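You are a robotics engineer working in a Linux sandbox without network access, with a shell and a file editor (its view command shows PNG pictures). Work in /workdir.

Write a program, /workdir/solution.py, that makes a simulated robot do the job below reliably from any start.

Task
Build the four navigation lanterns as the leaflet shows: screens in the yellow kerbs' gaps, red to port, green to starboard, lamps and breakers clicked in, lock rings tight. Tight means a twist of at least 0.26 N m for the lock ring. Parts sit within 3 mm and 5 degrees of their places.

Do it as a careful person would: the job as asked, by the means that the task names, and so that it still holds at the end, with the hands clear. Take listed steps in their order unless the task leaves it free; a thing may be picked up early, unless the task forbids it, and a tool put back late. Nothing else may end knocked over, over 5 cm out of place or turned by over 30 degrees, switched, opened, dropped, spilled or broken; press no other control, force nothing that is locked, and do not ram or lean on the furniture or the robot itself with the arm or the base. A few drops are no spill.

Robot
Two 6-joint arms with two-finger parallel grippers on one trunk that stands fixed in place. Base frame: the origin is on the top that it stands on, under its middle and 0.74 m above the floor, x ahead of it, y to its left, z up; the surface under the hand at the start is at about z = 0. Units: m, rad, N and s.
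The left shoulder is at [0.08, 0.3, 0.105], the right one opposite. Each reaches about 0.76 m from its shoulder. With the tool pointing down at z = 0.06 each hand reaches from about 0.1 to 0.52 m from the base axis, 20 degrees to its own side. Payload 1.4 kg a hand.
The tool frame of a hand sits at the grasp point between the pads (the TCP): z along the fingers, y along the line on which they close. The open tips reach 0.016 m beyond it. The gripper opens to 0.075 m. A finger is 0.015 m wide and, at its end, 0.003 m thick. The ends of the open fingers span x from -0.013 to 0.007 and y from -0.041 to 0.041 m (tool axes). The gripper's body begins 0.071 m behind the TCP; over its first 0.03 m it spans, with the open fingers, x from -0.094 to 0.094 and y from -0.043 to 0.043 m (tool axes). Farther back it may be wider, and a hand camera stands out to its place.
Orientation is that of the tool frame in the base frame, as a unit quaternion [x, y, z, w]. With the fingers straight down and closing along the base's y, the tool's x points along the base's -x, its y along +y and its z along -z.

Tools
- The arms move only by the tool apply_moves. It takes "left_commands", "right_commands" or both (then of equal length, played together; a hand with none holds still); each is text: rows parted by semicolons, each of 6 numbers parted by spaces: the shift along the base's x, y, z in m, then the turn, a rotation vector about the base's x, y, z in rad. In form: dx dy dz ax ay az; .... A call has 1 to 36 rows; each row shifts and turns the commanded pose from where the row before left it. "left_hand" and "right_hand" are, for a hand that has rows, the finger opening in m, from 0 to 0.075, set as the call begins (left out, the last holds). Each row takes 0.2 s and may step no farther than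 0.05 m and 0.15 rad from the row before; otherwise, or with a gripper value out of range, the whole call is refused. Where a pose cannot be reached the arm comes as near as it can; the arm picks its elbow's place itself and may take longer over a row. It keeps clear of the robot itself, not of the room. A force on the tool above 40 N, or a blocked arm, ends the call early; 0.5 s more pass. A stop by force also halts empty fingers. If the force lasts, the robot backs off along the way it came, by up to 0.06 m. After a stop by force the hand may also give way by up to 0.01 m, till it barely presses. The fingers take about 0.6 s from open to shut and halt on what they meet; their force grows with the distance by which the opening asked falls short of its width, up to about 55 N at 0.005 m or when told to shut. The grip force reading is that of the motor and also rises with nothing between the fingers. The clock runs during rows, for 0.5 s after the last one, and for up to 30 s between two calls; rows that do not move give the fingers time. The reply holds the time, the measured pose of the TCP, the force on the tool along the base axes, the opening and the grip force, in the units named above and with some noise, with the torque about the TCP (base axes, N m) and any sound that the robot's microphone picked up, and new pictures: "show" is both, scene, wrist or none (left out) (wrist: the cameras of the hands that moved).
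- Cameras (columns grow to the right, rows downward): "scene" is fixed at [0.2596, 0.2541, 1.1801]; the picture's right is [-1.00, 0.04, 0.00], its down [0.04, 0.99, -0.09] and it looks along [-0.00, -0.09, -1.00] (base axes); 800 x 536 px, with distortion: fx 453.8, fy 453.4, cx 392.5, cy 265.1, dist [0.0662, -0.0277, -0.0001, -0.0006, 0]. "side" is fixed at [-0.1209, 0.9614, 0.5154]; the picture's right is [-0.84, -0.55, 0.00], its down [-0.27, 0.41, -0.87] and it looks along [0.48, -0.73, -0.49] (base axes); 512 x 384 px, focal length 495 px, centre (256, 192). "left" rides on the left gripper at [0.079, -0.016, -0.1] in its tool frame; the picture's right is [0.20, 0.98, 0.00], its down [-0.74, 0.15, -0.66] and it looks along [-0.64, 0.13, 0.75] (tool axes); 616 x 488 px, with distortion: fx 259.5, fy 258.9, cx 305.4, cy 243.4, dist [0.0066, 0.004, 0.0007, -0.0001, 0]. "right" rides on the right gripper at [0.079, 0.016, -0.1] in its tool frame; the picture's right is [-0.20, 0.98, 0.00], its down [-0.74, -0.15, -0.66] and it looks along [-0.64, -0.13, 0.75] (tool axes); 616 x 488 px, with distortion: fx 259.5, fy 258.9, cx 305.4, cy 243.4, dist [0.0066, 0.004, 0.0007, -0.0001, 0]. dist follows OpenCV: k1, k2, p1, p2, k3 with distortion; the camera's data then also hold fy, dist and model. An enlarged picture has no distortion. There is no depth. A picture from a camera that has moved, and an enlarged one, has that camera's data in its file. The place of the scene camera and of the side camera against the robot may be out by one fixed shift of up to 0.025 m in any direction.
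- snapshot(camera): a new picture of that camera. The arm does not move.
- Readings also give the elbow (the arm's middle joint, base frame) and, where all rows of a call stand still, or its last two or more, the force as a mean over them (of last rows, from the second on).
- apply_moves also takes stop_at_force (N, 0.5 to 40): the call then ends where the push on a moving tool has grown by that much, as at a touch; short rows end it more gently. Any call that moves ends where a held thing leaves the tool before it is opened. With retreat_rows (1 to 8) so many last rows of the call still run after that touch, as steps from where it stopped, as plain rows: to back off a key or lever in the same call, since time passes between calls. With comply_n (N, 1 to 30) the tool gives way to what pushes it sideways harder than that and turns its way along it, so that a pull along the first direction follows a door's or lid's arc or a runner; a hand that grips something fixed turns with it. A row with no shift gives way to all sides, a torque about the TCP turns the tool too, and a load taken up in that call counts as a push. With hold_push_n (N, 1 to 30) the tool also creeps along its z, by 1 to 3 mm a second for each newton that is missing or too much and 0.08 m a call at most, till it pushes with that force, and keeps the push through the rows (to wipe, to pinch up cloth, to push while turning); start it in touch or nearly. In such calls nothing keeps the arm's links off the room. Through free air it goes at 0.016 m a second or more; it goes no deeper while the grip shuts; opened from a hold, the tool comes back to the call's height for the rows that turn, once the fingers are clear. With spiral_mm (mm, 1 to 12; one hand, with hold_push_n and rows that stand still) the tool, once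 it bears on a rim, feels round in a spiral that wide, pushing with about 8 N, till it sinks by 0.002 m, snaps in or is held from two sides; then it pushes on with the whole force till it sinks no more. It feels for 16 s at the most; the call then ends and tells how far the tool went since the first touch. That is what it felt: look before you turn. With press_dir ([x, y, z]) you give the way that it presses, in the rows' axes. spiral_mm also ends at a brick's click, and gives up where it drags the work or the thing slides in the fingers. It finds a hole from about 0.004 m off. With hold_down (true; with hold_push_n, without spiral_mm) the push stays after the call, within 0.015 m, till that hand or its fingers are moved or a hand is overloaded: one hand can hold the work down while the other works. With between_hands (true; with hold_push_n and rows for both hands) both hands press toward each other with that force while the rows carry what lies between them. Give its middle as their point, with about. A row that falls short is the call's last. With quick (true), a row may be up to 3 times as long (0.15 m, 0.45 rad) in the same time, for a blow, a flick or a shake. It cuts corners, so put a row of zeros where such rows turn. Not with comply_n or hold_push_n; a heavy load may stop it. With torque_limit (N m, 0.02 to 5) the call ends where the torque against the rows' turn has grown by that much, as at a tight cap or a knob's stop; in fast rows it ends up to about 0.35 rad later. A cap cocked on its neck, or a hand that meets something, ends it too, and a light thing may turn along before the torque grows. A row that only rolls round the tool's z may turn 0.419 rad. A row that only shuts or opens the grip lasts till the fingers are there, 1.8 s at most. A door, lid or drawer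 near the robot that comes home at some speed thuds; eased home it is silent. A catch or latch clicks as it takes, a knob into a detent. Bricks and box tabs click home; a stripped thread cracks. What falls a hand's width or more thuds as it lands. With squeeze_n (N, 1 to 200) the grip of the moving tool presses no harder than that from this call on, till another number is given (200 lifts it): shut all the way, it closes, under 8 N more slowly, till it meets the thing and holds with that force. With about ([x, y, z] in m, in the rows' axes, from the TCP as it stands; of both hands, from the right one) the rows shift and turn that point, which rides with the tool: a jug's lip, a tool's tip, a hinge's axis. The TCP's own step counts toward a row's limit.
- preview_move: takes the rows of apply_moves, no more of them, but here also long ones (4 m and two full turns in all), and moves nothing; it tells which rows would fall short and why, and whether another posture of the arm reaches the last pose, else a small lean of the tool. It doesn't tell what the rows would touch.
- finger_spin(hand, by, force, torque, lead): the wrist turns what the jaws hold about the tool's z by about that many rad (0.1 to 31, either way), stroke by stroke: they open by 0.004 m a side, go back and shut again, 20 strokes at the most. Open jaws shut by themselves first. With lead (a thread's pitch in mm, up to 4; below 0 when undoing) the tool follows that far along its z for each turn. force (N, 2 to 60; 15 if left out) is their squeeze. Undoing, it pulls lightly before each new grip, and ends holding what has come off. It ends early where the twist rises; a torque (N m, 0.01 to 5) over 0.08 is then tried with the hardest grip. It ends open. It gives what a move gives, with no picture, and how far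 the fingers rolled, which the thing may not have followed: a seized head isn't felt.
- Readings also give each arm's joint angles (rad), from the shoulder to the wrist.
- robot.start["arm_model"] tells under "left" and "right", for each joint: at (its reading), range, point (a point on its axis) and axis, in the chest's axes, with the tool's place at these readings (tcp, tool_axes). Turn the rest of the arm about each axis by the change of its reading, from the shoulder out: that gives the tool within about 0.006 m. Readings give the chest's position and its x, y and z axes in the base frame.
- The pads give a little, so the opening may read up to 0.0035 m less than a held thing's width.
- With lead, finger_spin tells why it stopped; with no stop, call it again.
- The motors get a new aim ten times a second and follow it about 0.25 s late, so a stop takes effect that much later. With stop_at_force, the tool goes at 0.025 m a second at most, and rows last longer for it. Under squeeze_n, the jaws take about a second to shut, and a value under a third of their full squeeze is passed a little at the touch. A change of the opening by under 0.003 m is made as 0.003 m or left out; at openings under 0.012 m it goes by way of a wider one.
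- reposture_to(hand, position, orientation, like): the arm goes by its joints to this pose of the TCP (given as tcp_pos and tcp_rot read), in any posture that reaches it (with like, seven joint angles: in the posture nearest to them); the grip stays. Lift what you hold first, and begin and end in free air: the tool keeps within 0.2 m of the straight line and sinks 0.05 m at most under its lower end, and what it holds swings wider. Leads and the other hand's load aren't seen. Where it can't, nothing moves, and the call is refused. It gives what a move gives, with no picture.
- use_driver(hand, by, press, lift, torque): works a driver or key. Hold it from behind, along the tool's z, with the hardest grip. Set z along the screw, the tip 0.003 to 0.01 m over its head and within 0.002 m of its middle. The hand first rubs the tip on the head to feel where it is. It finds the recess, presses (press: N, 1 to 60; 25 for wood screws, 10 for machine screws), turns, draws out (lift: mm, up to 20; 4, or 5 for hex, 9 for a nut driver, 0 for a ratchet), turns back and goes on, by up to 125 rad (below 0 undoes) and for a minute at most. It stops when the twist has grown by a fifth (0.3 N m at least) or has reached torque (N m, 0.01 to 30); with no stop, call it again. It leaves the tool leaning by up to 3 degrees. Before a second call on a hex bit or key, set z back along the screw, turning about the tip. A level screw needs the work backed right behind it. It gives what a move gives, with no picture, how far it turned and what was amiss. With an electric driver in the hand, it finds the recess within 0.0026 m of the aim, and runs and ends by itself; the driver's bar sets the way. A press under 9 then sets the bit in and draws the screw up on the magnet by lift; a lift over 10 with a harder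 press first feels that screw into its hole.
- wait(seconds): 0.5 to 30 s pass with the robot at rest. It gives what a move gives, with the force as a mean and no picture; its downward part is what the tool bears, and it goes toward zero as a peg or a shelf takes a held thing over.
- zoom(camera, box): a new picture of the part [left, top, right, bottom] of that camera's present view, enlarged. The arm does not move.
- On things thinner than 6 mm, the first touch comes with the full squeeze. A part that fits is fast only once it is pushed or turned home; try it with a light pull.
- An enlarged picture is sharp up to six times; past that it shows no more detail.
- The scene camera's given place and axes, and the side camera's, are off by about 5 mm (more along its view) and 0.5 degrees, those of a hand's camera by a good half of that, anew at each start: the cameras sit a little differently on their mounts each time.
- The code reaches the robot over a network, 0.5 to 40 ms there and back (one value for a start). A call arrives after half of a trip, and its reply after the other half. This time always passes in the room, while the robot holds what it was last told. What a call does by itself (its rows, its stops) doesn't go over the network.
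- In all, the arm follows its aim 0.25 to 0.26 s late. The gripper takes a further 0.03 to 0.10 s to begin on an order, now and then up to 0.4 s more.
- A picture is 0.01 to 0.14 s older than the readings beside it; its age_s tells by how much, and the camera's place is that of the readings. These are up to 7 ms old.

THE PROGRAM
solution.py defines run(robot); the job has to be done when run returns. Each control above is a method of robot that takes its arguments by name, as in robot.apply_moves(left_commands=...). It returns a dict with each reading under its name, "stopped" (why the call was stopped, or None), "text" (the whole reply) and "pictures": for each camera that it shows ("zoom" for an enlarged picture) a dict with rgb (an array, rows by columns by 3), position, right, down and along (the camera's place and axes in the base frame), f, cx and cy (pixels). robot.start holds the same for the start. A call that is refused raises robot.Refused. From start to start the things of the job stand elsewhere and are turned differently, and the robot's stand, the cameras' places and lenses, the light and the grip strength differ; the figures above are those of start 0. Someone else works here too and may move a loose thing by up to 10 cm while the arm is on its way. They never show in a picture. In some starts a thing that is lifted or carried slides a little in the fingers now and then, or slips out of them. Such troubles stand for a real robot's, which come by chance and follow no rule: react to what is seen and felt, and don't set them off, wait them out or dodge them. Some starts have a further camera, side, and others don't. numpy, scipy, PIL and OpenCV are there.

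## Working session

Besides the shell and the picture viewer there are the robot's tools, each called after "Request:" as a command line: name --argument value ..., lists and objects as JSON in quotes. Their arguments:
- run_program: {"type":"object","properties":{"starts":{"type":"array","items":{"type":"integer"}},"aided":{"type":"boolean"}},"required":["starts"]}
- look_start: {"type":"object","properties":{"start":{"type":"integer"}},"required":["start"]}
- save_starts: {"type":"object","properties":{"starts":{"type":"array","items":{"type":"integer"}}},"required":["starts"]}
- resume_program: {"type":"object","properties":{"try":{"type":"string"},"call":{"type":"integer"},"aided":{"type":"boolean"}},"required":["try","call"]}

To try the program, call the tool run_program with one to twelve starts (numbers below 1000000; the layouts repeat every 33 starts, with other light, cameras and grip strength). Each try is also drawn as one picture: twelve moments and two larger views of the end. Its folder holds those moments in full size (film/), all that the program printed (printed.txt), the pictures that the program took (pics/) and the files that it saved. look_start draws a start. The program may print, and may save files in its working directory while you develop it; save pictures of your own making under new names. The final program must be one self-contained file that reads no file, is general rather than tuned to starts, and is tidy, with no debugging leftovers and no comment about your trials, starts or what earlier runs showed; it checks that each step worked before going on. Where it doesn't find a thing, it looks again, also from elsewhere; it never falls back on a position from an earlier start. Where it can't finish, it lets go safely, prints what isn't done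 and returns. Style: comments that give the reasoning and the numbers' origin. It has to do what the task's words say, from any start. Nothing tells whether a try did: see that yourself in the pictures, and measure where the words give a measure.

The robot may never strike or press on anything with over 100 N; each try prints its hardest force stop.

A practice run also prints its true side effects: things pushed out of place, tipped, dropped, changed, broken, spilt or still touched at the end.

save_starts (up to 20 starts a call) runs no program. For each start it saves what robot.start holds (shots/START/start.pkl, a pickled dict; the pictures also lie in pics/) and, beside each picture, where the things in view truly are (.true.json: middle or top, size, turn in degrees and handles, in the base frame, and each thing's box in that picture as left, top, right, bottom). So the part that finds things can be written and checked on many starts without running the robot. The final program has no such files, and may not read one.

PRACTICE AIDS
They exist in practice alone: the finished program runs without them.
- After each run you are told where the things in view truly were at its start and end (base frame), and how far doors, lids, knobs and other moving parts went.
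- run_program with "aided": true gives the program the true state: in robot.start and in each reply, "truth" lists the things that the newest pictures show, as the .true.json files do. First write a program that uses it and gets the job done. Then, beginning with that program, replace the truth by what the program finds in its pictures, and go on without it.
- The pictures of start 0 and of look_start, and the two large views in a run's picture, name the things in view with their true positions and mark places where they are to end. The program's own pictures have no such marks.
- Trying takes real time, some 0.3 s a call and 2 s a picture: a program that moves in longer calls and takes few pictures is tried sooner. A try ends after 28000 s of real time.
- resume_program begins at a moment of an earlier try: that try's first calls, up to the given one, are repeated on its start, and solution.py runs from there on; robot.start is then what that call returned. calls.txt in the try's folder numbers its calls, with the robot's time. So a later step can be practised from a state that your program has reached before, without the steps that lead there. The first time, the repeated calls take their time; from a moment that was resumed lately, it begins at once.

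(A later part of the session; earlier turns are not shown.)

```bash
cd /workdir && cat src/e_plan.py src/f_bench.py
```

```text
# ------------------------------------------------------------------------------------------- ways to hold a part

def free_opening(width, spare=14 * MM):
    """The opening at which the fingers pass a part with room to spare."""
    return min(width + spare, FULLY_OPEN)


def grip_table(rows):
    """Grips as an array of records, from rows of pinch, height (mm), lean (degrees), spare opening (mm) and doubt.

    A pinch is a frame on the part's underside, its y along the line on which the fingers close, and a width.
    The tool may lean about that line by any angle: over a standing part it leans little, over a lying one by about
    a right angle. Half of that serves both, and so stands a lying part up. The doubt adds to a grip's cost.
    """
    return np.rec.array([(raised(frame, height * MM) @ turn(1, -lean * DEG) @ DOWN @ shift(*-PAD), width,
                          free_opening(width, spare * MM), doubt) for (frame, width), height, lean, spare, doubt in rows],
                        dtype=[('pose', float, (4, 4)), ('width', float), ('opening', float), ('doubt', float)])


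def pinch(width, heading=0.0):
    return turn(2, heading * DEG), width * MM


class Kind:
    """A kind of part: its shape, the turns that leave it looking the same, how it can rest and how it is held."""

    LEANS = (0, 6, 14, 24, 35, 45, 52, 65, 78, 90, 105, 120, 135, 155, 180, -8, -20, -33, -40, -45, -50, -60, -75, -90,
             -105, -120, -135, -155)

    def __init__(self, name, shape, pinches, heights, symmetries, rests, squeeze, stands=(), odd=()):
        """`heights` (mm): where the pads go when the hand comes from the part's top, side and bottom."""
        self.name, self.shape, self.symmetries, self.rests, self.squeeze = name, shape, symmetries, rests, squeeze
        self.round, self.stands = len(symmetries) > 2, list(stands)
        self.grips = grip_table((one, np.interp(abs(lean), [0, 45, 90, 135, 180], heights), lean, 14, 0)
                                for one, lean in itertools.product(pinches, self.LEANS))
        # Less sure grips, for a part that is hemmed in or far off: near its ends, or with the fingers barely open.
        top = shape.height / MM - 5
        self.odd_grips = grip_table([*odd, *((one, height, lean, spare, 11 / spare) for one, height, lean, spare in
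                                             itertools.product(pinches, np.linspace(min(heights) - 2, top, 4),
                                                               range(-180, 180, 5), (14, 7)))])


def resting(shape, T):
    """A shape turned by T, with its middle over the origin and its lowest point on the bench."""
    x, y, _ = carry(T, shape.middle)
    return shift(-x, -y, -carry(T, shape.hull)[:, 2].min()) @ T


SPINS = turn(2, np.arange(0, 360, 15) * DEG)
ON_SIDE, ON_HEAD = turn(1, np.pi / 2), turn(1, np.pi)


def screen_kind(name, shape):
    """A screen is held across its outside wherever both touching lines fit on the pads, or else by its wall's top."""
    tube, pinches, by_wall = shape.solids[0], [], []
    for frame in turn(2, np.arange(0, 360, 12) * DEG):
        along, across = frame[:3, :2].T
        sides = heading_of(np.array([-across, across]))
        first, second = carry(turn(2, np.clip(sides, -tube.half, tube.half)), [tube.outer, 0, 0])
        if abs((second - first) @ along) < 5 * MM:
            pinches.append((shift(*(first + second) / 2) @ frame, (second - first) @ across))
        for side in sides[np.abs(sides) < tube.half - 30 * DEG]:
            middle = shift(*carry(turn(2, side), [tube.inner, 0, 0])) @ frame  # a flat finger bridges the wall's curve
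            by_wall += [((middle @ shift(0.07 * MM * lean), 7 * MM), 31, lean, 13, 2) for lean in range(-55, 56, 5)]
    return Kind(name, shape, pinches, (24, 24, 18, 12, 12), np.array([np.eye(4), shift(z=shape.height) @ turn(0, np.pi)]),
                [resting(shape, T) for T in (np.eye(4), ON_SIDE, inv(ON_SIDE))], 15, odd=by_wall)


LAMPS = Kind('lamp', LAMP, [pinch(18)], (28, 33, 27, 22, 22), SPINS,
             [resting(LAMP, T) for T in (ON_SIDE, np.eye(4), ON_HEAD)], 30,
             odd=[((turn(0, side * np.pi / 2), LAMP.height), 21, lean, spare, 7 / spare)  # end to end
                  for side, lean, spare in itertools.product((-1, 1), (0, 5, 10), (14, 7))])
SCREENS = [screen_kind('wide screen', WIDE_SCREEN), screen_kind('narrow screen', NARROW_SCREEN),
           screen_kind('medium screen', MEDIUM_SCREEN)]
# A lens on its side rests on its flange and its top rim, 3.8 degrees from level.
LENSES = Kind('lens', LENS, [pinch(42)], (32, 35, 27, 18, 18), SPINS,
              [resting(LENS, T) for T in (np.eye(4), turn(1, 93.8 * DEG), ON_HEAD)], 20)
RINGS = Kind('lock ring', RING, [pinch(58)], (7, 8, 7, 7, 7), SPINS,
             [resting(RING, T) for T in (np.eye(4), ON_SIDE, ON_HEAD)], 25)
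BREAKERS = Kind('breaker', BREAKER, [pinch(20), pinch(8, 90)], (24, 26, 22, 18, 18), SPINS[::12],
                [resting(BREAKER, T) for T in (ON_SIDE, turn(0, np.pi / 2), ON_HEAD)], 40, stands=[shift(z=5 * MM)])


class Part:
    def __init__(self, kind, colour, pose, score=1.0):
        self.kind, self.shape, self.colour, self.pose = kind, kind.shape, colour, pose
        self.score = score  # how sure the sighting of it was, up to 1
        self.built = False

    def middle(self):
        return carry(self.pose, self.shape.middle)

    def __str__(self):
        return f'{self.colour} {self.kind.name}'.strip()


class Hold:
    """A part in the fingers: its pose in the tool's frame, and the opening that the grip showed."""

    def __init__(self, part, pose, width):
        self.part, self.shape, self.pose, self.width = part, part.shape, pose, width


# ---------------------------------------------------------------------------------------------------- clearance

class Prism:
    """An obstacle: a box in its own frame, with its outline widened all round by a radius."""

    def __init__(self, pose, half_x, half_y, radius, bottom, top):
        self.pose, self.inverse = pose, inv(pose)
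        self.half, self.radius = np.array([half_x, half_y, (top - bottom) / 2]), radius
        self.middle = np.array([0.0, 0.0, (top + bottom) / 2])

    def distance(self, P):
        beyond = np.abs(P @ self.inverse[:3, :3].T + (self.inverse[:3, 3] - self.middle)) - self.half
        aside = np.maximum(beyond[..., :2], 0)
        aside = np.hypot(aside[..., 0], aside[..., 1]) + np.minimum(beyond[..., :2].max(axis=-1), 0) - self.radius
        above = beyond[..., 2]
        return np.hypot(np.maximum(aside, 0), np.maximum(above, 0)) + np.minimum(np.maximum(aside, above), 0)


def post(x, y, radius, top):
    return Prism(shift(x, y), 0, 0, radius, -0.05, top)


def prism_round(shape, pose):
    """The obstacle that a part makes."""
    half = np.ptp(shape.hull, axis=0) / 2
    radius = 0 if shape is BREAKER else half[:2].min()
    return Prism(pose @ shift(*shape.middle[:2]), half[0] - radius, half[1] - radius, radius, 0, shape.height)


def clearance(centres, radii, obstacles):
    """The least gap between some obstacles and each set of balls; beyond 3 cm it isn't worked out."""
    gap = np.full(len(centres), 0.03)
    if len(centres):
        anchor = centres[0]
        spread = np.linalg.norm(centres - anchor, axis=-1).max(axis=0) + radii
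        for obstacle in obstacles:
            near = obstacle.distance(anchor) < spread + 0.03
            if near.any():
                gap = np.minimum(gap, (obstacle.distance(centres[:, near]) - radii[near]).min(axis=1))
    return gap


def rod(a, b, radius):
    """The obstacle that a link between two points makes."""
    along = unit(b - a)
    pose = shift(*a) @ turn(2, heading_of(along)) @ turn(1, np.arccos(along[2]))
    return Prism(pose, 0, 0, radius, -radius, np.linalg.norm(b - a) + radius)


def body_balls(arm, q, tools, openings):
    """Centres and radii of balls that outline an arm in some postures; the last eight are its two long links."""
    hand = HAND_BALLS[arm.side]
    centres = carry(tools, hand[:, :3]) + (tools[:, None, :3, 1] * hand[:, 4:] * np.reshape(openings, (-1, 1, 1)))
    joints = carry(arm.stand(), link_points(q))
    links = [joints[:, k] + share * (joints[:, k + 1] - joints[:, k]) for k in (0, 1) for share in (0.25, 0.5, 0.75, 1)]
    return np.concatenate([centres, np.stack(links, axis=1)], axis=1), np.r_[hand[:, 3], [0.045] * len(links)]


MAST = np.array([(0, 0, 0), (-0.18, 0, 0.56)])  # it leans back from between the arms; sizes from pictures


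def trunk_of(arm):
    return shift(*(arm.stand()[:3, 3] + arm.other.stand()[:3, 3]) / 2 - [FOOT[arm.side][0], 0, 0])


def robot_stand(arm):
    """The mast with its foot, and the arms' foot plates."""
    trunk = trunk_of(arm)
    return [rod(*carry(trunk, MAST), 0.025), post(*trunk[:2, 3], 0.055, 0.08),
            *(Prism(one.stand(), 0.036, 0.1, 0, -0.05, 0.02) for one in (arm, arm.other))]


def robot_gap(arm, centres, radii):
    """The gap, up to 6 cm, from an arm's balls to the stand, the parked arm and its own shoulder.

    The robot keeps clear of itself by its own model, and refuses rows at which this gap is under 5 to 25 mm.
    """
    other, radii = arm.other, radii + 0.03
    joints = [other.stand()[:3, 3], *carry(other.stand(), link_points(other.parked)), other.tool_at(other.parked)[:3, 3]]
    gap = clearance(centres, radii, robot_stand(arm) + [rod(a, b, 0.055) for a, b in zip(joints, joints[1:])])
    return 0.03 + np.minimum(gap, clearance(centres[:, :-8], radii[:-8], [post(*arm.stand()[:2, 3], 0.04, 0.14)]))


# ------------------------------------------------------------------------------------------------------ planning

def grip_costs(arm, tools, openings, rise, obstacles, on_bar):
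    """How awkward some tool poses are for an arm that has to rise straight from them; inf where it can't."""
    lean, cost = np.pi - lean_of(tools), np.full(tools.shape[:-2], np.inf)
    fit = (lean < (40 if on_bar else 75) * DEG) & (np.abs(tools[..., 2, 1]) < np.sin(16 * DEG))
    q, q_over = arm.joints_for(tools[fit]), arm.joints_for(raised(tools[fit], rise))
    slack = np.minimum(slack_of(q), slack_of(q_over))
    reached = slack > 1.5 * DEG
    fit[fit] = reached
    tools, openings = tools[fit], np.broadcast_to(openings, fit.shape)[fit]
    centres, radii = body_balls(arm, q[reached], tools, openings)
    above = centres[..., 2] - radii
    tips, rest = above[:, :16].min(axis=1), above[:, 16:].min(axis=1)  # only the fingers' ends may skim the bench
    gap = np.minimum(clearance(centres, radii, obstacles), np.minimum(rest, 3 * tips))
    own_gap = np.minimum(robot_gap(arm, centres, radii),
                         robot_gap(arm, *body_balls(arm, q_over[reached], raised(tools, rise), FULLY_OPEN)))
    failures = sum((np.linalg.norm(tools[:, :3, 3] - T[:3, 3], axis=1) < 0.02)
                   & ((tools[:, :3, :3] * T[:3, :3]).sum(axis=(1, 2)) > 1 + 2 * np.cos(22 * DEG)) for T in arm.shunned)
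    # Each term is about 1 where it begins to matter: a 45 degree lean, a 5 mm gap, 3 degrees from a limit.
    cost[fit] = np.where((gap > 2.5 * MM) & (own_gap > 0),
                         (4 if on_bar else 1) * (lean[fit] / (45 * DEG)) ** 2 + (5 * MM / np.maximum(gap, MM)) ** 2
                         + (3 * DEG / slack[reached]) ** 2 + np.maximum(4 - own_gap / 0.01, 0) ** 2 + 20 * failures
                         + 8 * np.abs(tools[:, 2, 1]) + 0.1 * q[reached, 5] ** 2, np.inf)
    return cost


class Place:
    """A pose for a part, the height to which it is lifted straight from there, and how the arms can hold it so."""

    def __init__(self, pose, rise, on_bar=False):
        self.pose, self.rise, self.on_bar = pose, rise, on_bar
        self.grips = self.costs = self.tools = None  # for each arm and grip: the cost, and the best of the alike tool poses

    def rate(self, kind, grips, arms, obstacles):
        tools = (self.pose @ kind.symmetries)[None] @ grips.pose[:, None]
        costs = np.array([grip_costs(arm, tools, grips.opening[:, None], self.rise, obstacles, self.on_bar) for arm in arms])
        self.grips, self.tools = grips, tools[np.arange(len(tools)), costs.argmin(axis=-1)]
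        self.costs = costs.min(axis=-1) + (4 if self.on_bar else 1) * grips.doubt
        return self


class Transfer:
    """The best way to take a part from one place to another in one grip."""

    EFFORT, PER_METRE = 6.0, 4.0  # of one more grip and of carrying, in the units of a grip's cost

    def __init__(self, start, end):
        costs = start.costs + end.costs
        self.arm, _ = best = np.unravel_index(costs.argmin(), costs.shape)
        self.start, self.end, self.grip = start, end, start.grips[best[1]]
        self.takes, self.puts = start.tools[best], end.tools[best]  # the tool's poses
        self.cost = costs.min() + self.EFFORT + self.PER_METRE * np.linalg.norm(end.pose[:3, 3] - start.pose[:3, 3])


def cost_of(route):
    return sum(transfer.cost for transfer in route)


def cheapest_route(start, goal, relays):
    """The transfers that bring a part to its goal, by way of up to three relay places."""
    best = {place: [Transfer(start, place)] for place in [goal] + relays}
    for _ in range(3):
        reached = [place for place in relays if np.isfinite(cost_of(best[place]))]
        if reached:
            so_far = np.array([cost_of(best[place]) + place.costs.ravel() for place in reached])
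            spots = np.array([place.pose[:3, 3] for place in reached])
            for place in [goal] + relays:
                carrying = Transfer.PER_METRE * np.linalg.norm(spots - place.pose[:3, 3], axis=1)
                via = reached[((so_far + place.costs.ravel()).min(axis=1) + carrying).argmin()]
                best[place] = min(best[place], best[via] + [Transfer(via, place)], key=cost_of)
    return best[goal]


def lifted_joints(q, height, most_out=1.0):
    """A posture with the wrist raised and perhaps drawn in; the hand swings outward where the wrist demands it."""
    wrist = link_points(q)[3]
    for swing, inward in itertools.product(np.arange(0, 1.6, 0.05), np.arange(0, 0.12, 0.02)):
        out = np.clip(np.hypot(wrist[0], wrist[1]) - inward, min(0.2, np.hypot(wrist[0], wrist[1])), most_out)
        lifted = np.r_[q[0], arm_plane_joints(out, wrist[2] + height, pitch_of(q) - swing), q[4:]]
        if slack_of(lifted) > min(slack_of(q), 2 * DEG) - 1e-6:
            return lifted
    return q


def path_gap(arm, postures, obstacles):
    """The least gap along a path, less what its ends already lack; 12 mm or more counts as free."""
    q = joint_path(postures, 0.04)
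    tools = arm.tool_at(q)
    centres, radii = body_balls(arm, q, tools, arm.held.width if arm.held else arm.opening)
    if arm.held:
        load = carry(tools @ arm.held.pose, arm.held.shape.hull[::2])
        centres, radii = np.concatenate([load, centres], axis=1), np.r_[np.zeros(load.shape[1]), radii]
    gap = np.concatenate([np.minimum(clearance(some, radii, obstacles), robot_gap(arm, some, radii) - 0.01)
                          for some in np.array_split(centres, 6) if len(some)])
    gap = np.minimum(gap, (centres[..., 2] - radii).min(axis=1))
    way = np.r_[0, np.linalg.norm(np.diff(centres, axis=0), axis=-1).max(axis=1).cumsum()]
    allowed = np.minimum(gap[0] - MM + 0.1 * way, gap[-1] - MM + 0.1 * (way[-1] - way))
    return (gap + np.maximum(12 * MM - allowed, 0)).min()


def paths_to(arm, goal):
    """Ways to a posture, low ones first, so that a slip falls least; the last ones draw the hand well in."""
    start = arm.joints()
    yield [start, goal]
    for most_out, height in itertools.product((1.0, 0.28, 0.18), (0.02, 0.04, 0.07, 0.11, 0.16)):
        (up, down), inner = ([lifted_joints(q, height, out) for q in (start, goal)] for out in (1.0, most_out))
        if most_out < 1:
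            yield [start, up, *inner, down, goal]
        yield [start, *inner, goal]
    for height, lead in itertools.product((0.04, 0.1), (0, 1)):
        up, down = lifted_joints(start, height), lifted_joints(goal, height)
        yield [start, up, np.r_[up[0], down[1:]] if lead else np.r_[down[0], up[1:]], down, goal]
        yield [start, up, *[np.r_[q[0], FOLDED] for q in (up, down)][lead:], down, goal]


def free_path(arm, goal, obstacles, beyond=()):
    """Postures that lead to `goal` clear of everything. The robot also has to allow the postures `beyond` it."""
    tight = []
    for path in paths_to(arm, goal):
        gap = path_gap(arm, path, obstacles)
        if gap >= 12 * MM and arm.may_swing([*path[1:], *beyond]):
            return path[1:]
        if 5 * MM < gap < 12 * MM:
            tight.append((gap, path[1:]))
    for _, path in sorted(tight, key=lambda one: -one[0]):
        if arm.may_swing([*path, *beyond]):
            return path
    raise NoWay(f'the {arm.side} arm has no free way there')


# ---------------------------------------------------------------------------------------------------- the bench

BAR = Bar()
# The bar is screwed to the middle of a 0.85 by 1.4 m top with a wall at its far edge. In the bar's frame:
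WALL_X, SIDE_Y = 0.42, 0.75  # other furniture may stand right beside the top
IN_USE = (-0.41, 0.38, -0.68, 0.68)
CELL = 4 * MM  # of the grid that is laid over this part of it
TABS, TABS_X = Block(30, 410, 0, 3), -25 * MM  # the steel tabs at the board's ends
BOARD_CORNERS = np.array(list(itertools.product(BOARD[:2], BOARD[2:], (0, BOARD_TOP))))


def level_grid(frame, x0, x1, y0, y1, pitch):
    x, y = np.meshgrid(np.arange(x0, x1, pitch), np.arange(y0, y1, pitch), indexing='ij')
    return carry(frame, np.stack([x, y, 0 * x], axis=-1))


def rough_bars(view):
    """Likely poses of the bar ahead of the robot, by its red-brown board round the pale lanterns and labels."""
    pitch, reach, margins = 4 * MM, 0.36, np.array([-0.11, 0.06, -0.21, 0.21])
    board = level_grid(shift(z=BOARD_TOP), *margins, pitch)
    bare = ((board[..., 0] > -0.068) & (board[..., 0] < BOARD[1]) & (np.abs(board[..., 1]) < BOARD[3])
            & ~BAR.contains(board, 3 * MM))
    found = []
    for frame in shift(0.38) @ turn(2, np.arange(-60, 61, 3) * DEG):
        pixels = view.project(level_grid(raised(frame, BOARD_TOP), *margins + reach * np.array([-1, 1, -1, 1]), pitch))
        red, green, _ = np.moveaxis(np.log(view.sample(pixels) + 5), -1, 0)
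        shown = view.shows(pixels)
        # The board's red exceeds its green by 0.3 to 0.7 (log) more than that of the bench does, or 0.15 in glare.
        brown = np.clip((red - green - np.percentile((red - green)[shown], 35) - 0.05) / 0.15, 0, 1) * shown
        scores = cv2.matchTemplate(brown.astype(np.float32), np.where(bare, 1, -0.7).astype(np.float32), cv2.TM_CCORR)
        for _ in range(3):
            _, score, _, (j, i) = cv2.minMaxLoc(scores)
            cv2.circle(scores, (j, i), 20, -1e6, -1)
            found.append((score, frame @ shift(i * pitch - reach, j * pitch - reach)))
    chosen = []
    for _, pose in sorted(found, key=lambda one: -one[0]):
        if all(np.linalg.norm(pose[:3, 3] - other[:3, 3]) > 0.04 for other in chosen):
            chosen.append(pose)
    return chosen[:8]


def fit_bar_from_above(view, rough):
    return fit_pose([view], BAR, rough, rough, [8 * MM, 8 * MM, 25 * MM, 0.05 * DEG, 0.05 * DEG, 2 * DEG],
                    np.array([12, 8, 5, 3, 2, 1, 1]) * MM)


class Clutter:
    """An obstacle: the marked cells of the bench's grid, up to one height."""

    def __init__(self, bar, marked, top):
        self.inverse, self.top = inv(bar @ shift(IN_USE[0], IN_USE[2])), top
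        self.away = np.minimum(cv2.distanceTransform((~marked).view(np.uint8), cv2.DIST_L2, 5) * CELL, 1)

    def distance(self, P):
        at = np.round(carry(self.inverse, P)[..., :2] / CELL).astype(int)
        i, j = np.moveaxis(np.clip(at, 0, np.array(self.away.shape) - 1), -1, 0)
        return np.hypot(self.away[i, j], np.maximum(P[..., 2] - self.top, 0))


class Bench:
    """What is known of the bench: the bar's pose, the parts, and everything else that is in the way."""

    def __init__(self):
        self.bar = None
        self.parts, self.fixtures, self.clutter = [], [], []
        self.unseen = None  # a Clutter of the cells that no picture has shown

    def on_bar(self, station, x=0.0, z=0.0):
        return self.bar @ shift(x, STATION_Y[station], z)

    def loose(self, kind=None, colour=None):
        return [part for part in self.parts if not part.built and kind in (None, part.kind)
                and colour in (None, part.colour)]

    def forget(self, part):
        self.parts = [other for other in self.parts if other is not part]

    def obstacles(self, without=None):
        x0, x1, _, y1 = BOARD
        found = [Prism(self.bar @ shift((x0 + x1) / 2), (x1 - x0) / 2, y1, 0, -0.05, BOARD_TOP),
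                 Prism(self.bar @ shift(TABS_X), TABS.x, TABS.y, 0, -0.05, TABS.top)]
        for station in range(4):
            found += [Prism(self.on_bar(station), 0, 0, radius * MM, 0, top)
                      for radius, top in ((30, FOOT_TOP), (24.5, NECK_TOP), (17, COLLAR_TOP))]
            found.append(Prism(self.on_bar(station, HOLDER_X), 9 * MM, 15 * MM, 0, 0, HOLDER_TOP))
        return found + self.fixtures + self.clutter + [prism_round(part.shape, part.pose) for part in self.parts
                                                       if part is not without]

    def hides(self, P, without=None):
        """Whether points lie in the bar or in a part that stands on it."""
        inside = BAR.contains(carry(inv(self.bar), P), -0.4 * MM)
        for part in self.parts:
            if part.built and part is not without:
                inside |= part.shape.contains(carry(inv(part.pose), P), 0)
        return inside

    def free_spots(self, part, arm):
        """Spots on the bench where a part may be set down for a new grip, the roomiest and handiest first."""
        x, y = np.meshgrid(np.arange(-0.27, 0.24, 0.015), np.arange(-0.58, 0.58, 0.015))
        spots = carry(self.bar, np.c_[x.ravel(), y.ravel(), np.full(x.size, 5 * MM)])
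        ranges = np.array([np.linalg.norm(spots - foot, axis=1) for foot in FOOT.values()])
        room = np.min([obstacle.distance(spots) for obstacle in self.obstacles(part) + [self.unseen]]
                      + [obstacle.distance(spots) - 0.04 for obstacle in robot_stand(arm)], axis=0) - part.shape.radius
        # The arms are most nimble about 0.28 m from their feet; a spot that both reach is worth more.
        merit = (np.minimum(room, 0.06) - 0.15 * np.abs(ranges - 0.28).min(axis=0)
                 + 0.02 * np.clip((0.52 - ranges.max(axis=0)) / 0.1, 0, 1))
        merit[(room < 15 * MM) | (spots[:, 0] < 0.05) | (ranges.min(axis=0) > 0.5)] = -np.inf
        chosen = []
        while len(chosen) < 24 and np.isfinite(merit.max()):
            chosen.append(spots[merit.argmax()])
            merit[np.linalg.norm(spots - chosen[-1], axis=1) < 0.06] = -np.inf
        return [shift(x, y) for x, y, _ in chosen]

    def swing(self, arm, q, beyond=(), **options):
        """Takes an arm to a posture by a free way."""
        arm.swing(free_path(arm, q, self.obstacles(), beyond), pause=1, **options)

    def try_swing(self, arm, q):
        try:
            if joint_distance(arm.joints(), q) > 0.1:
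                self.swing(arm, q)
            return True
        except Trouble:
            return False

    def has_room(self, arm, q):
        q = np.atleast_2d(q)
        return clearance(*body_balls(arm, q, arm.tool_at(q), FULLY_OPEN), self.obstacles()) > 0.015

    def cover_built(self, view):
        for part in self.parts:
            if part.built:
                view.cover(carry(part.pose, part.shape.hull))

    def search_bar(self, view):
        """Finds the bar in a picture from an arm that is not yet calibrated, and so up to 30 mm and 8 degrees off."""
        eye, fits = view.pose, []
        for roll in np.array([0, -3, 3, -6, 6]) * DEG:
            start = eye @ turn(2, roll) @ inv(eye) @ self.bar
            for pixels in likely_shifts(view, BAR, start, 0.28 * view.focal[0], 3):
                pan, tilt = np.arctan(pixels / view.focal)
                T = eye @ turn(1, pan) @ turn(0, -tilt) @ inv(eye) @ start
                fits.append(self.fit_bar(view, T, 30 * MM, (12, 8, 5, 3, 2)))
        fit = max(fits, key=lambda fit: fit.support * fit.count ** 0.25)
        return self.fit_bar(view, fit.pose, 30 * MM, (8, 5, 5, 3, 3, 2, 1, 1))

    def fit_bar(self, view, start, doubt, reaches):
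        return fit_pose([view], BAR, start, view.tool, [doubt / 2] * 3 + [doubt / 0.4] * 3, np.array(reaches) * MM,
                        expected=self.bar)

    def sight_bar(self, arm):
        """Takes a picture and corrects the arm's pose by the bar in it."""
        view = arm.look()
        arm.cover_hand(view)
        self.cover_built(view)
        fit = max((self.fit_bar(view, self.bar, 4 * MM, reaches) for reaches in ((3, 2, 1, 1), (8, 5, 3, 2, 1, 1))),
                  key=lambda fit: fit.support)
        if DEBUG: note('sight', view, BAR, fit, self.bar, keep=fit.support < 0.7)
        if fit.support < 0.55 or fit.count < 60:
            raise Trouble(f'the {arm.side} hand does not make out the bar')
        arm.take_sighting(view, self.bar @ inv(fit.pose) @ view.pose)

    def viewpoints(self, arm):
        """Postures from which the hand sees the bar well from a safe height, the most different ones first."""
        q = np.random.default_rng(0).uniform([-1.6, -0.9, 0.6, -0.3, -0.7, -1.6], [1.6, 1.1, 2.5, 1.45, 0.7, 1.6],
                                             (20000, 6))
        tools = arm.tool_at(q)
        lanterns = np.array([self.on_bar(k, HOLDER_X / 2, FOOT_TOP)[:3, 3] for k in range(4)])
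        seen = carry(inv(tools @ arm.camera_in_tool()), lanterns)
        well = ((np.abs(seen[..., :2]) < seen[..., 2:] * [0.8, 0.55]).all(axis=-1)
                & (np.linalg.norm(seen, axis=-1) < 0.4)).sum(axis=1)
        range_ = np.linalg.norm(seen, axis=-1).min(axis=1)
        fit = ((well >= 2) & (tools[:, 2, 3] > 0.11) & (tools[:, 2, 3] < 0.2) & (lean_of(tools) > 130 * DEG)
               & (slack_of(q) > 5 * DEG))
        centres, radii = body_balls(arm, q[fit], tools[fit], FULLY_OPEN)
        fit[fit] = np.minimum(clearance(centres, radii + 0.02, self.obstacles()), robot_gap(arm, centres, radii) - 0.02) > 0.025
        fit &= range_ < np.percentile(range_[fit], 20) + 0.06
        q, chosen = q[fit], [np.argmin(range_[fit] - 0.03 * well[fit])]
        for _ in range(13):
            chosen.append(np.linalg.norm(q[:, None] - q[chosen], axis=-1).min(axis=1).argmax())
        return q[chosen]

    def calibrate(self, arm):
        """Fits the arm's model to eight views of the bar."""
        tips_found = False
        for q in self.viewpoints(arm):
            if len(arm.sightings) == 8 or not self.try_swing(arm, q):
                continue
            tips_found = tips_found or arm.find_fingertips([arm.look(OpenFingertips().points)])
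            view = arm.look()
            arm.cover_hand(view)
            fit = self.search_bar(view) if len(arm.sightings) < 3 else self.fit_bar(view, self.bar, 10 * MM, (8, 5, 3, 2, 1, 1))
            if DEBUG: note('calib', view, BAR, fit, self.bar, keep=fit.support < 0.7, more=tips_found)
            if tips_found and fit.support > 0.72 and fit.count > 200:
                arm.learn(view, self.bar @ inv(fit.pose) @ view.pose)
        if len(arm.sightings) < 4:
            raise Trouble(f'the {arm.side} arm could not be calibrated on the bar')
```

```bash
cd /workdir && cat src/g_survey.py
```

```text
# -------------------------------------------------------------------------------------------------- the survey

# Each sort of part: its kind, its colour and how many there are.
SORTS = [(LAMPS, 'white', 4), (SCREENS[0], 'black', 2), (SCREENS[1], 'blue', 1), (SCREENS[2], 'grey', 1),
         (LENSES, 'red', 1), (LENSES, 'clear', 2), (LENSES, 'green', 1), (RINGS, 'black', 4),
         (BREAKERS, 'purple', 2), (BREAKERS, 'red', 1), (BREAKERS, 'orange', 1)]


def colour_maps(view, bench):
    """Which pixels show which colour; `bench` marks those that mostly show the bare bench.

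    Colours are log ratios to the bench's colour round about, which cancels exposure and colour cast. The bench is
    beige, so white, grey and black things are all bluer than it (by 0.1 to 0.2), while its shadows are yellower.
    The other limits lie midway between the measured colours of the parts, the wooden holders and the bench.
    """
    red, green, blue = np.moveaxis(np.log(view.smooth(0.8) + 8), -1, 0)
    tones = np.stack([(red + green + blue) / 3, red - green, blue - (red + green) / 2], axis=-1)
    few, bench = tones[::8, ::8], bench[::8, ::8]
    usual = np.median(few[bench], axis=0)
    bare = (bench & (np.abs(few - usual) < [0.3, 0.08, 0.15]).all(axis=-1)).astype(np.float32)[..., None]
    blurred = lambda values: np.atleast_3d(cv2.GaussianBlur(values, (0, 0), len(few) / 25))
    tones -= cv2.resize(usual + blurred((few - usual) * bare) / (blurred(bare) + 0.01), tuple(view.size))
    light, red, blue = np.moveaxis(tones, -1, 0)
    plain = (np.abs(red + 0.05) < 0.17) & (blue < 0.4)
    neutral = plain & (blue > 0.06)
    dark = neutral & (light < -0.25) | plain & (light < -0.7) & (blue > 0.03 + 0.15 * (light + 0.7))
    yellow = (blue < -0.22) & (red < -0.45 * blue) & (light > -0.6)
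    white = neutral | yellow | (light > 0.15) & (red < 0.08)
    maps = {'black': dark, 'grey': (neutral | dark) & (light < 0.3), 'clear': neutral & (light > -0.3),
            'white': cv2.morphologyEx(white.view(np.uint8), cv2.MORPH_CLOSE, np.ones((3, 3))) > 0,
            'blue': (blue > 0.35) & (red < -0.1) & (red > -blue), 'green': (red < -0.3) & (blue < -0.7 * red),
            'red': (red > 0.45) & (blue > -0.8 * red), 'purple': (red > 0.1) & (blue > 0.15),
            'orange': (red > 0.2) & (blue < -0.42) & (blue < -1.3 * red)}
    maps['any'] = np.any(list(maps.values()), axis=0)
    return {**maps, 'yellow': yellow, 'wooden': (red > 0.09) & (blue < -0.14) & (light > -0.7),
            'facing up': plain & (blue > 0.11), 'light': light}


def silhouette(view, solids, T, corner, size):
    """The pixels that some solids fill in a window of the picture."""
    mask = np.zeros(size[::-1], np.uint8)
    for solid in solids:
        pieces = solid.pieces()
        for piece in view.project(carry(T, pieces.reshape(-1, 3))).reshape(len(pieces), -1, 2):
            cv2.fillConvexPoly(mask, cv2.convexHull(np.round((piece - corner) * 8).astype(np.int32)), 1, shift=3)
    return mask


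def match_blob(view, maps, kind, colour, box, level):
    """Lays a resting part over a blob of its colour. Gives the pixels gained, the share that is filled, the pose."""
    centre = np.round(box[:2] + box[2:] / 2).astype(int)
    spot = view.on_level(centre, level + 0.012)
    scale = view.scale_at(spot)
    half = int(scale * (np.linalg.norm(kind.shape.hull - kind.shape.middle, axis=1).max() + 6 * MM))
    size = (np.maximum(box[2:] + 0.01 * scale - half, 0.016 * scale) + 2 * half).astype(int)
    corner = centre - size // 2
    window = lambda picture: cv2.warpAffine(picture.view(np.uint8), np.c_[np.eye(2), -corner], tuple(size),
                                            flags=cv2.INTER_NEAREST).astype(np.float32)
    shown = window(1 - view.covered)
    found, yellow = window(maps[colour]) * shown, window(maps['yellow']) * shown
    overlap = lambda picture, mask: cv2.matchTemplate(picture, mask.astype(np.float32), cv2.TM_CCORR)
    band = np.ones((2 * int(2 * MM * scale) + 1,) * 2, np.uint8)
    best = 0.0, 0.0, None
    for rank, rest in enumerate(kind.stands + kind.rests):
        for spin in SPINS[:1] if kind.round and abs(rest[2, 2]) > 0.9 else SPINS:
            T = shift(*spot[:2], level) @ spin @ rest
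            middle = carry(T, kind.shape.middle)
            frame = view.project(middle) - half, (2 * half + 1,) * 2
            inside = silhouette(view, kind.shape.solids, T, *frame)
            filled, seen = overlap(found, 1.5 * inside - 0.5 * cv2.dilate(inside, band)), overlap(shown, inside)
            if kind is LAMPS:  # the yellow diodes, a fifth of the body's face, tell the body from the cap
                body = silhouette(view, LAMP.solids[1:2], T, *frame)
                filled *= np.clip(overlap(yellow, 2.0 * body - inside) / (0.2 * body.sum()), 0.1, 1)
            # Of two like readings the usual rest wins, and one that is in sight.
            gain = (filled - 0.7 * (seen - filled) - 0.1 * (inside.sum() - seen)) * (0.9 if rank else 1)
            _, top, _, at = cv2.minMaxLoc(gain)
            if top > best[0]:
                best = (top, filled[at[::-1]] / inside.sum() * (0.85 if rank else 1),
                        shift(*view.on_level(corner + at + half, middle[2]) - middle) @ T)
    return best


def blobs_in(mask):
    """Numbers the connected patches of a mask, less its specks and cracks; also gives their boxes and areas."""
    mask = cv2.morphologyEx(mask.view(np.uint8), cv2.MORPH_OPEN, np.ones((2, 2)))
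    return cv2.connectedComponentsWithStats(cv2.morphologyEx(mask, cv2.MORPH_CLOSE, np.ones((5, 5))))[1:3]


def overlapping(part, other):
    """Whether one part's middle lies in or next to the other: then both are readings of one thing."""
    return any(prism_round(a.shape, a.pose).distance(b.middle()) < 6 * MM for a, b in ((part, other), (other, part)))


def those_apart(parts):
    kept = []
    for part in parts:
        if not any(overlapping(part, other) for other in kept):
            kept.append(part)
    return kept


def parts_in(view, maps, level=0.0):
    """The parts that rest on a level in the uncovered places of a view."""
    found = []
    for kind, colour, _ in SORTS:
        least = max(0.1 * np.prod(np.sort(np.ptp(kind.shape.hull, axis=0))[:2]), 6e-5)
        for stats in blobs_in(maps[colour] & (view.covered == 0))[1][1:]:
            scale = view.scale_at(view.on_level(stats[:2] + stats[2:4] / 2))
            if stats[4] < least * scale ** 2 or stats[2:4].max() > 0.16 * scale:
                continue
            gain, score, pose = match_blob(view, maps, kind, colour, stats[:4], level)
            if score > 0.4:
                part = Part(kind, colour, pose, score)
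                part.pixels = silhouette(view, part.shape.solids, pose, 0, view.size).view(bool).nonzero()
                # Black and grey screens are much alike in shape, but their lit faces differ clearly.
                lit = np.percentile(np.r_[maps['light'][part.pixels][maps['facing up'][part.pixels]], -1], 75)
                if kind not in SCREENS or colour == 'blue' or (lit > -0.35) == (colour == 'grey'):
                    found.append((gain, part))
    found = those_apart(part for _, part in sorted(found, key=lambda one: -one[0]))
    # Pieces of a bigger thing, such as a roll of tape, can look like parts. Parts fill 0.8 of their blob or more.
    blobs, stats = blobs_in(maps['any'] & (view.covered == 0))
    outlines = np.zeros_like(view.covered)
    for part in found:  # with their hollows, where the shaded bench takes on their colour
        cv2.fillConvexPoly(outlines, cv2.convexHull(np.int32(part.pixels[::-1]).T.copy()), 1)
    filled = np.bincount(blobs[outlines > 0], minlength=len(stats))
    for part in found:
        share = (filled / stats[:, 4])[np.bincount(blobs[part.pixels], minlength=2)[1:].argmax() + 1]
        part.score *= min(share / 0.8, 1) ** 2
    return [part for part in found if part.score > 0.42]


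def has_gone(view, maps, part):
    """Whether a view shows the place of a part, but not its colour there."""
    inside = silhouette(view, part.shape.solids, part.pose, 0, view.size).view(bool)
    shown = inside & (view.covered == 0)
    return shown.sum() > max(0.4 * inside.sum(), 12) and maps[part.colour][shown].mean() < 0.3


# The leaflet is an A3 card that leans back on a stand behind the bar.
LEAFLET, LEAFLET_LEAN = Block(2, 420, 0, 310), 28 * DEG


def find_leaflet(view, pale, bar):
    """The pose at which the leaflet covers most of the pale pixels and least of the others."""
    pale = cv2.morphologyEx(pale.view(np.uint8), cv2.MORPH_CLOSE, np.ones((9, 9)))
    merit = np.where(pale, 1, -1) * (view.covered == 0)

    def pose(x):
        return bar @ shift(x[0], x[1]) @ turn(2, 3 * x[2]) @ turn(1, LEAFLET_LEAN)

    def covers(x):
        return merit[silhouette(view, [LEAFLET], pose(x), 0, view.size) > 0].sum()

    x = np.array(max(itertools.product(np.arange(0.06, 0.3, 0.04), np.arange(-0.12, 0.13, 0.04), [0]), key=covers))
    for stride in np.array([20, 20, 10, 10, 10, 5, 5, 5, 2, 2, 2]) * MM:
        x = max(x + stride * np.array(list(itertools.product((0, -1, 1), repeat=3))), key=covers)
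    return pose(x)


def widened(mask, by):
    """A mask of the bench's grid grown by a distance."""
    return cv2.distanceTransform((~mask).view(np.uint8), cv2.DIST_L2, 3) * CELL <= by


class Survey:
    """The overview: finds the bar, the leaflet, the parts and whatever else stands on the bench."""

    SURE = 0.55  # the score of a part that is in full view; those of half hidden ones and of other things are lower
    HOLDER_HEIGHT, OTHER_HEIGHT = 18 * MM, 55 * MM  # of the wooden holders; and more than any part's

    def __init__(self, rig, bench, arms):
        self.rig, self.bench, self.arms = rig, bench, arms
        self.correction = np.eye(4)
        self.whole = self.leaflet = self.cells = self.seen = self.wooden = self.strange = None

    def picture(self, box=None):
        view = self.rig.picture('scene', box)
        view.pose = self.correction @ view.pose
        return view

    def find_bar(self):
        """Finds the bar and the leaflet. The bar's size in the picture tells how high over the bench the camera is."""
        whole = self.whole = self.picture()
        fits = [fit_bar_from_above(whole, rough) for rough in rough_bars(whole)]
        fits.sort(key=lambda fit: -fit.support * fit.count)
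        # A fit that is one lantern off is almost as good in the whole view, but not in an enlarged one.
        fit = max((fit_bar_from_above(self.picture(zoom_box(whole, carry(fit.pose, BOARD_CORNERS), 6)), fit.pose)
                   for fit in fits[:2]), key=lambda fit: fit.support)
        if DEBUG: print('bar', s6(six_of(fit.pose)), round(fit.support, 2))
        lower = shift(z=-fit.pose[2, 3])
        self.correction, self.bench.bar, whole.pose = (lower @ T for T in (self.correction, fit.pose, whole.pose))
        self.leaflet = None
        self.cover_known(whole)
        near_side = self.area_in(whole, (IN_USE[0], BOARD[1], *IN_USE[2:])) & (whole.covered == 0)
        self.leaflet = find_leaflet(whole, colour_maps(whole, near_side)['clear'], self.bench.bar)
        self.cells = level_grid(self.bench.bar, *IN_USE, CELL)
        self.seen, self.wooden, self.strange = np.zeros((3, *self.cells.shape[:2]), bool)
        self.bench.fixtures = [Prism(self.bench.bar @ shift(WALL_X + 0.5), 0.5, 1.5, 0, -1, 2),
                               *(Prism(self.bench.bar @ shift(y=side * (SIDE_Y + 0.5)), 1.5, 0.5, 0, -1, 2) for side in (-1, 1)),
                               Prism(self.leaflet @ shift(0.1), 0.104, LEAFLET.y + 5 * MM, 0, -0.01, LEAFLET.top + 0.01)]
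        self.bench.clutter = [Clutter(self.bench.bar, ~self.seen, self.OTHER_HEIGHT)]
        return fit.support

    def cover_known(self, view):
        """Covers the robot, the bar with all that is built on it, and the leaflet."""
        for arm in self.arms:
            if arm.side != view.camera:
                arm.cover_body(view, arm.joints())
        for points, radius in (([(0, 0, 0.02)], 0.07), (MAST, 0.04), ([(-0.14, 0, 0.65)], 0.09)):
            view.cover_balls(carry(trunk_of(self.arms[0]), points), radius)  # the mast's foot, the mast and the head on it
        view.cover_balls(carry(self.bench.bar, BOARD_CORNERS), 3 * MM)
        view.cover_balls(carry(self.bench.bar @ shift(TABS_X), TABS.hull()), 3 * MM)
        for station in range(4):
            view.cover(carry(self.bench.on_bar(station), BAR.lantern.hull))
        self.bench.cover_built(view)
        if self.leaflet is not None:
            view.cover_balls(carry(self.leaflet, LEAFLET.hull()), 6 * MM)

    def area_in(self, view, limits):
        """The pixels that show a rectangle of the bench, given in the bar's frame."""
        pixels = np.stack(np.meshgrid(*(np.arange(1.5, length, 4) for length in view.size)), axis=-1)
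        x, y, _ = np.moveaxis(carry(inv(self.bench.bar), view.on_level(pixels)), -1, 0)
        inside = (x > limits[0]) & (x < limits[1]) & (y > limits[2]) & (y < limits[3])
        return cv2.resize(inside.view(np.uint8), tuple(view.size), interpolation=cv2.INTER_NEAREST).view(bool)

    def open_bench(self, view):
        """Covers all but the open bench; gives the cells that the view then shows."""
        self.cover_known(view)
        view.covered[~self.area_in(view, IN_USE)] = 1
        return view.shows(view.project(self.cells))

    def sharp_scene(self, wanted):
        """The scene camera's view of some cells, pieced together from enlarged pictures at 1.2 pixels a mm."""
        whole = self.picture()
        power = int(np.clip(np.ceil(1200 / whole.scale_at(self.bench.bar[:3, 3])), 2, 4))
        view, shown = whole.enlarged(power), self.open_bench(whole)
        wanted = widened(wanted & ~widened(~shown, 0.01), 0.04) & shown
        sharp = np.zeros(view.covered.shape, bool)
        for tile in np.unique((whole.project(self.cells[wanted]) / whole.size * power).astype(int), axis=0):
            size = whole.size / power * 1.04
            corner = np.clip((tile + 0.5) * whole.size / power - size / 2, 0, whole.size - size)
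            sharp |= view.paste(self.picture(np.r_[corner, corner + size]))
        view.covered[~sharp] = 1
        return view

    def take_in(self, view):
        """Brings the parts and the clutter up to date with a view; gives the cells that it shows."""
        shown, bench = self.open_bench(view), self.bench
        if shown.sum() < 100:
            return np.zeros_like(shown)
        maps = colour_maps(view, view.covered == 0)
        loose, known = parts_in(view, maps), bench.loose()
        if view.camera == 'scene':
            known = [part for part in known if not has_gone(view, maps, part)]
        else:  # a hand's slanting view is the less sure, and only adds to what is known
            for part in loose:
                part.score = min(part.score, self.SURE + 0.01)
        loose += known
        loose = those_apart(sorted(loose, key=lambda part: -part.score))
        bench.parts = [part for part in bench.parts if part.built]
        for kind, colour, count in SORTS:
            count -= sum((part.kind, part.colour) == (kind, colour) for part in bench.parts)
            bench.parts += [part for part in loose if (part.kind, part.colour) == (kind, colour)][:count]
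        if DEBUG: survey_note(self, view, maps)
        low = np.clip(view.project(self.cells + 0.012 * UP).round(), 0, view.size - 1).astype(int)[..., ::-1]
        low = tuple(np.moveaxis(low, -1, 0))
        in_view = shown & (view.covered[low] == 0)
        self.seen |= in_view
        self.wooden[in_view] = (maps['wooden'] & ~maps['red'])[low][in_view]
        for part in bench.loose():
            view.cover_balls(carry(part.pose, part.shape.hull), 6 * MM)
        self.strange[in_view] = (maps['any'] & (view.covered == 0))[low][in_view]
        solid = lambda marked: cv2.morphologyEx(cv2.morphologyEx(marked.view(np.uint8), cv2.MORPH_CLOSE, np.ones((2, 2))),
                                                cv2.MORPH_OPEN, np.ones((3, 3))).view(bool)
        bench.clutter = [Clutter(bench.bar, solid(self.wooden), self.HOLDER_HEIGHT),
                         Clutter(bench.bar, solid(self.strange), self.OTHER_HEIGHT)]
        bench.unseen = Clutter(bench.bar, ~self.seen, self.OTHER_HEIGHT)
        return shown

    def sure_parts(self):
        return (sum(part.score > self.SURE or part.built for part in self.bench.parts)
                + sum(arm.held is not None for arm in self.arms))

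    def stand_aside(self, arm, worth):
        """Takes an arm to the posture in which it hides the least of some cells' worth from the scene camera."""
        pixels = self.whole.project(self.cells)

        def hidden(q):
            self.whole.covered[:] = 0
            arm.cover_body(self.whole, q)
            return worth[~self.whole.shows(pixels)].sum()

        postures = np.array([arm.turned_out(angle, posture) for angle in np.arange(-0.8, 2.5, 0.4)
                             for posture in (FOLDED, UNFOLDED)])
        for q in sorted(postures[self.bench.has_room(arm, postures)], key=hidden)[:4]:
            if self.bench.try_swing(arm, q):
                return

    def search(self, count):
        """Looks over the bench, with the arms here and there and at last with their own cameras, for `count` parts."""
        worth = np.ones(self.seen.shape)
        for _ in range(5):
            for arm in self.arms:
                self.stand_aside(arm, worth)
            shown = self.take_in(self.sharp_scene(worth > 0))
            worth *= np.where(shown, 0.1, 1) * widened(~shown, 0.035)  # a part at the edge may have been cut off
            if self.sure_parts() >= count:
                return
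        for arm in self.arms:
            self.bench.try_swing(arm.other, arm.other.parked)
            q = inverse(shift(0.19, 0, 0.13) @ DOWN)
            for q[0] in np.arange(-2.4, 2.5, 0.6):
                if self.sure_parts() < count and self.bench.has_room(arm, q) and self.bench.try_swing(arm, q):
                    view = arm.look()
                    arm.cover_hand(view)
                    far = np.linalg.norm(view.on_level(view.pixels()) - view.pose[:3, 3], axis=-1) > 0.45
                    view.covered[far] = 1  # farther off than this, a breaker is under ten pixels wide
                    self.take_in(view)

    def check(self):
        """Searches again if a part that should be in view is not: someone may have moved it."""
        view = self.picture()
        self.open_bench(view)
        maps = colour_maps(view, view.covered == 0)
        gone = [part for part in self.bench.loose() if has_gone(view, maps, part)]
        if DEBUG and gone: print('gone:', *[(str(p), p.middle()) for p in gone])
        if gone:
            self.search(self.sure_parts())
```

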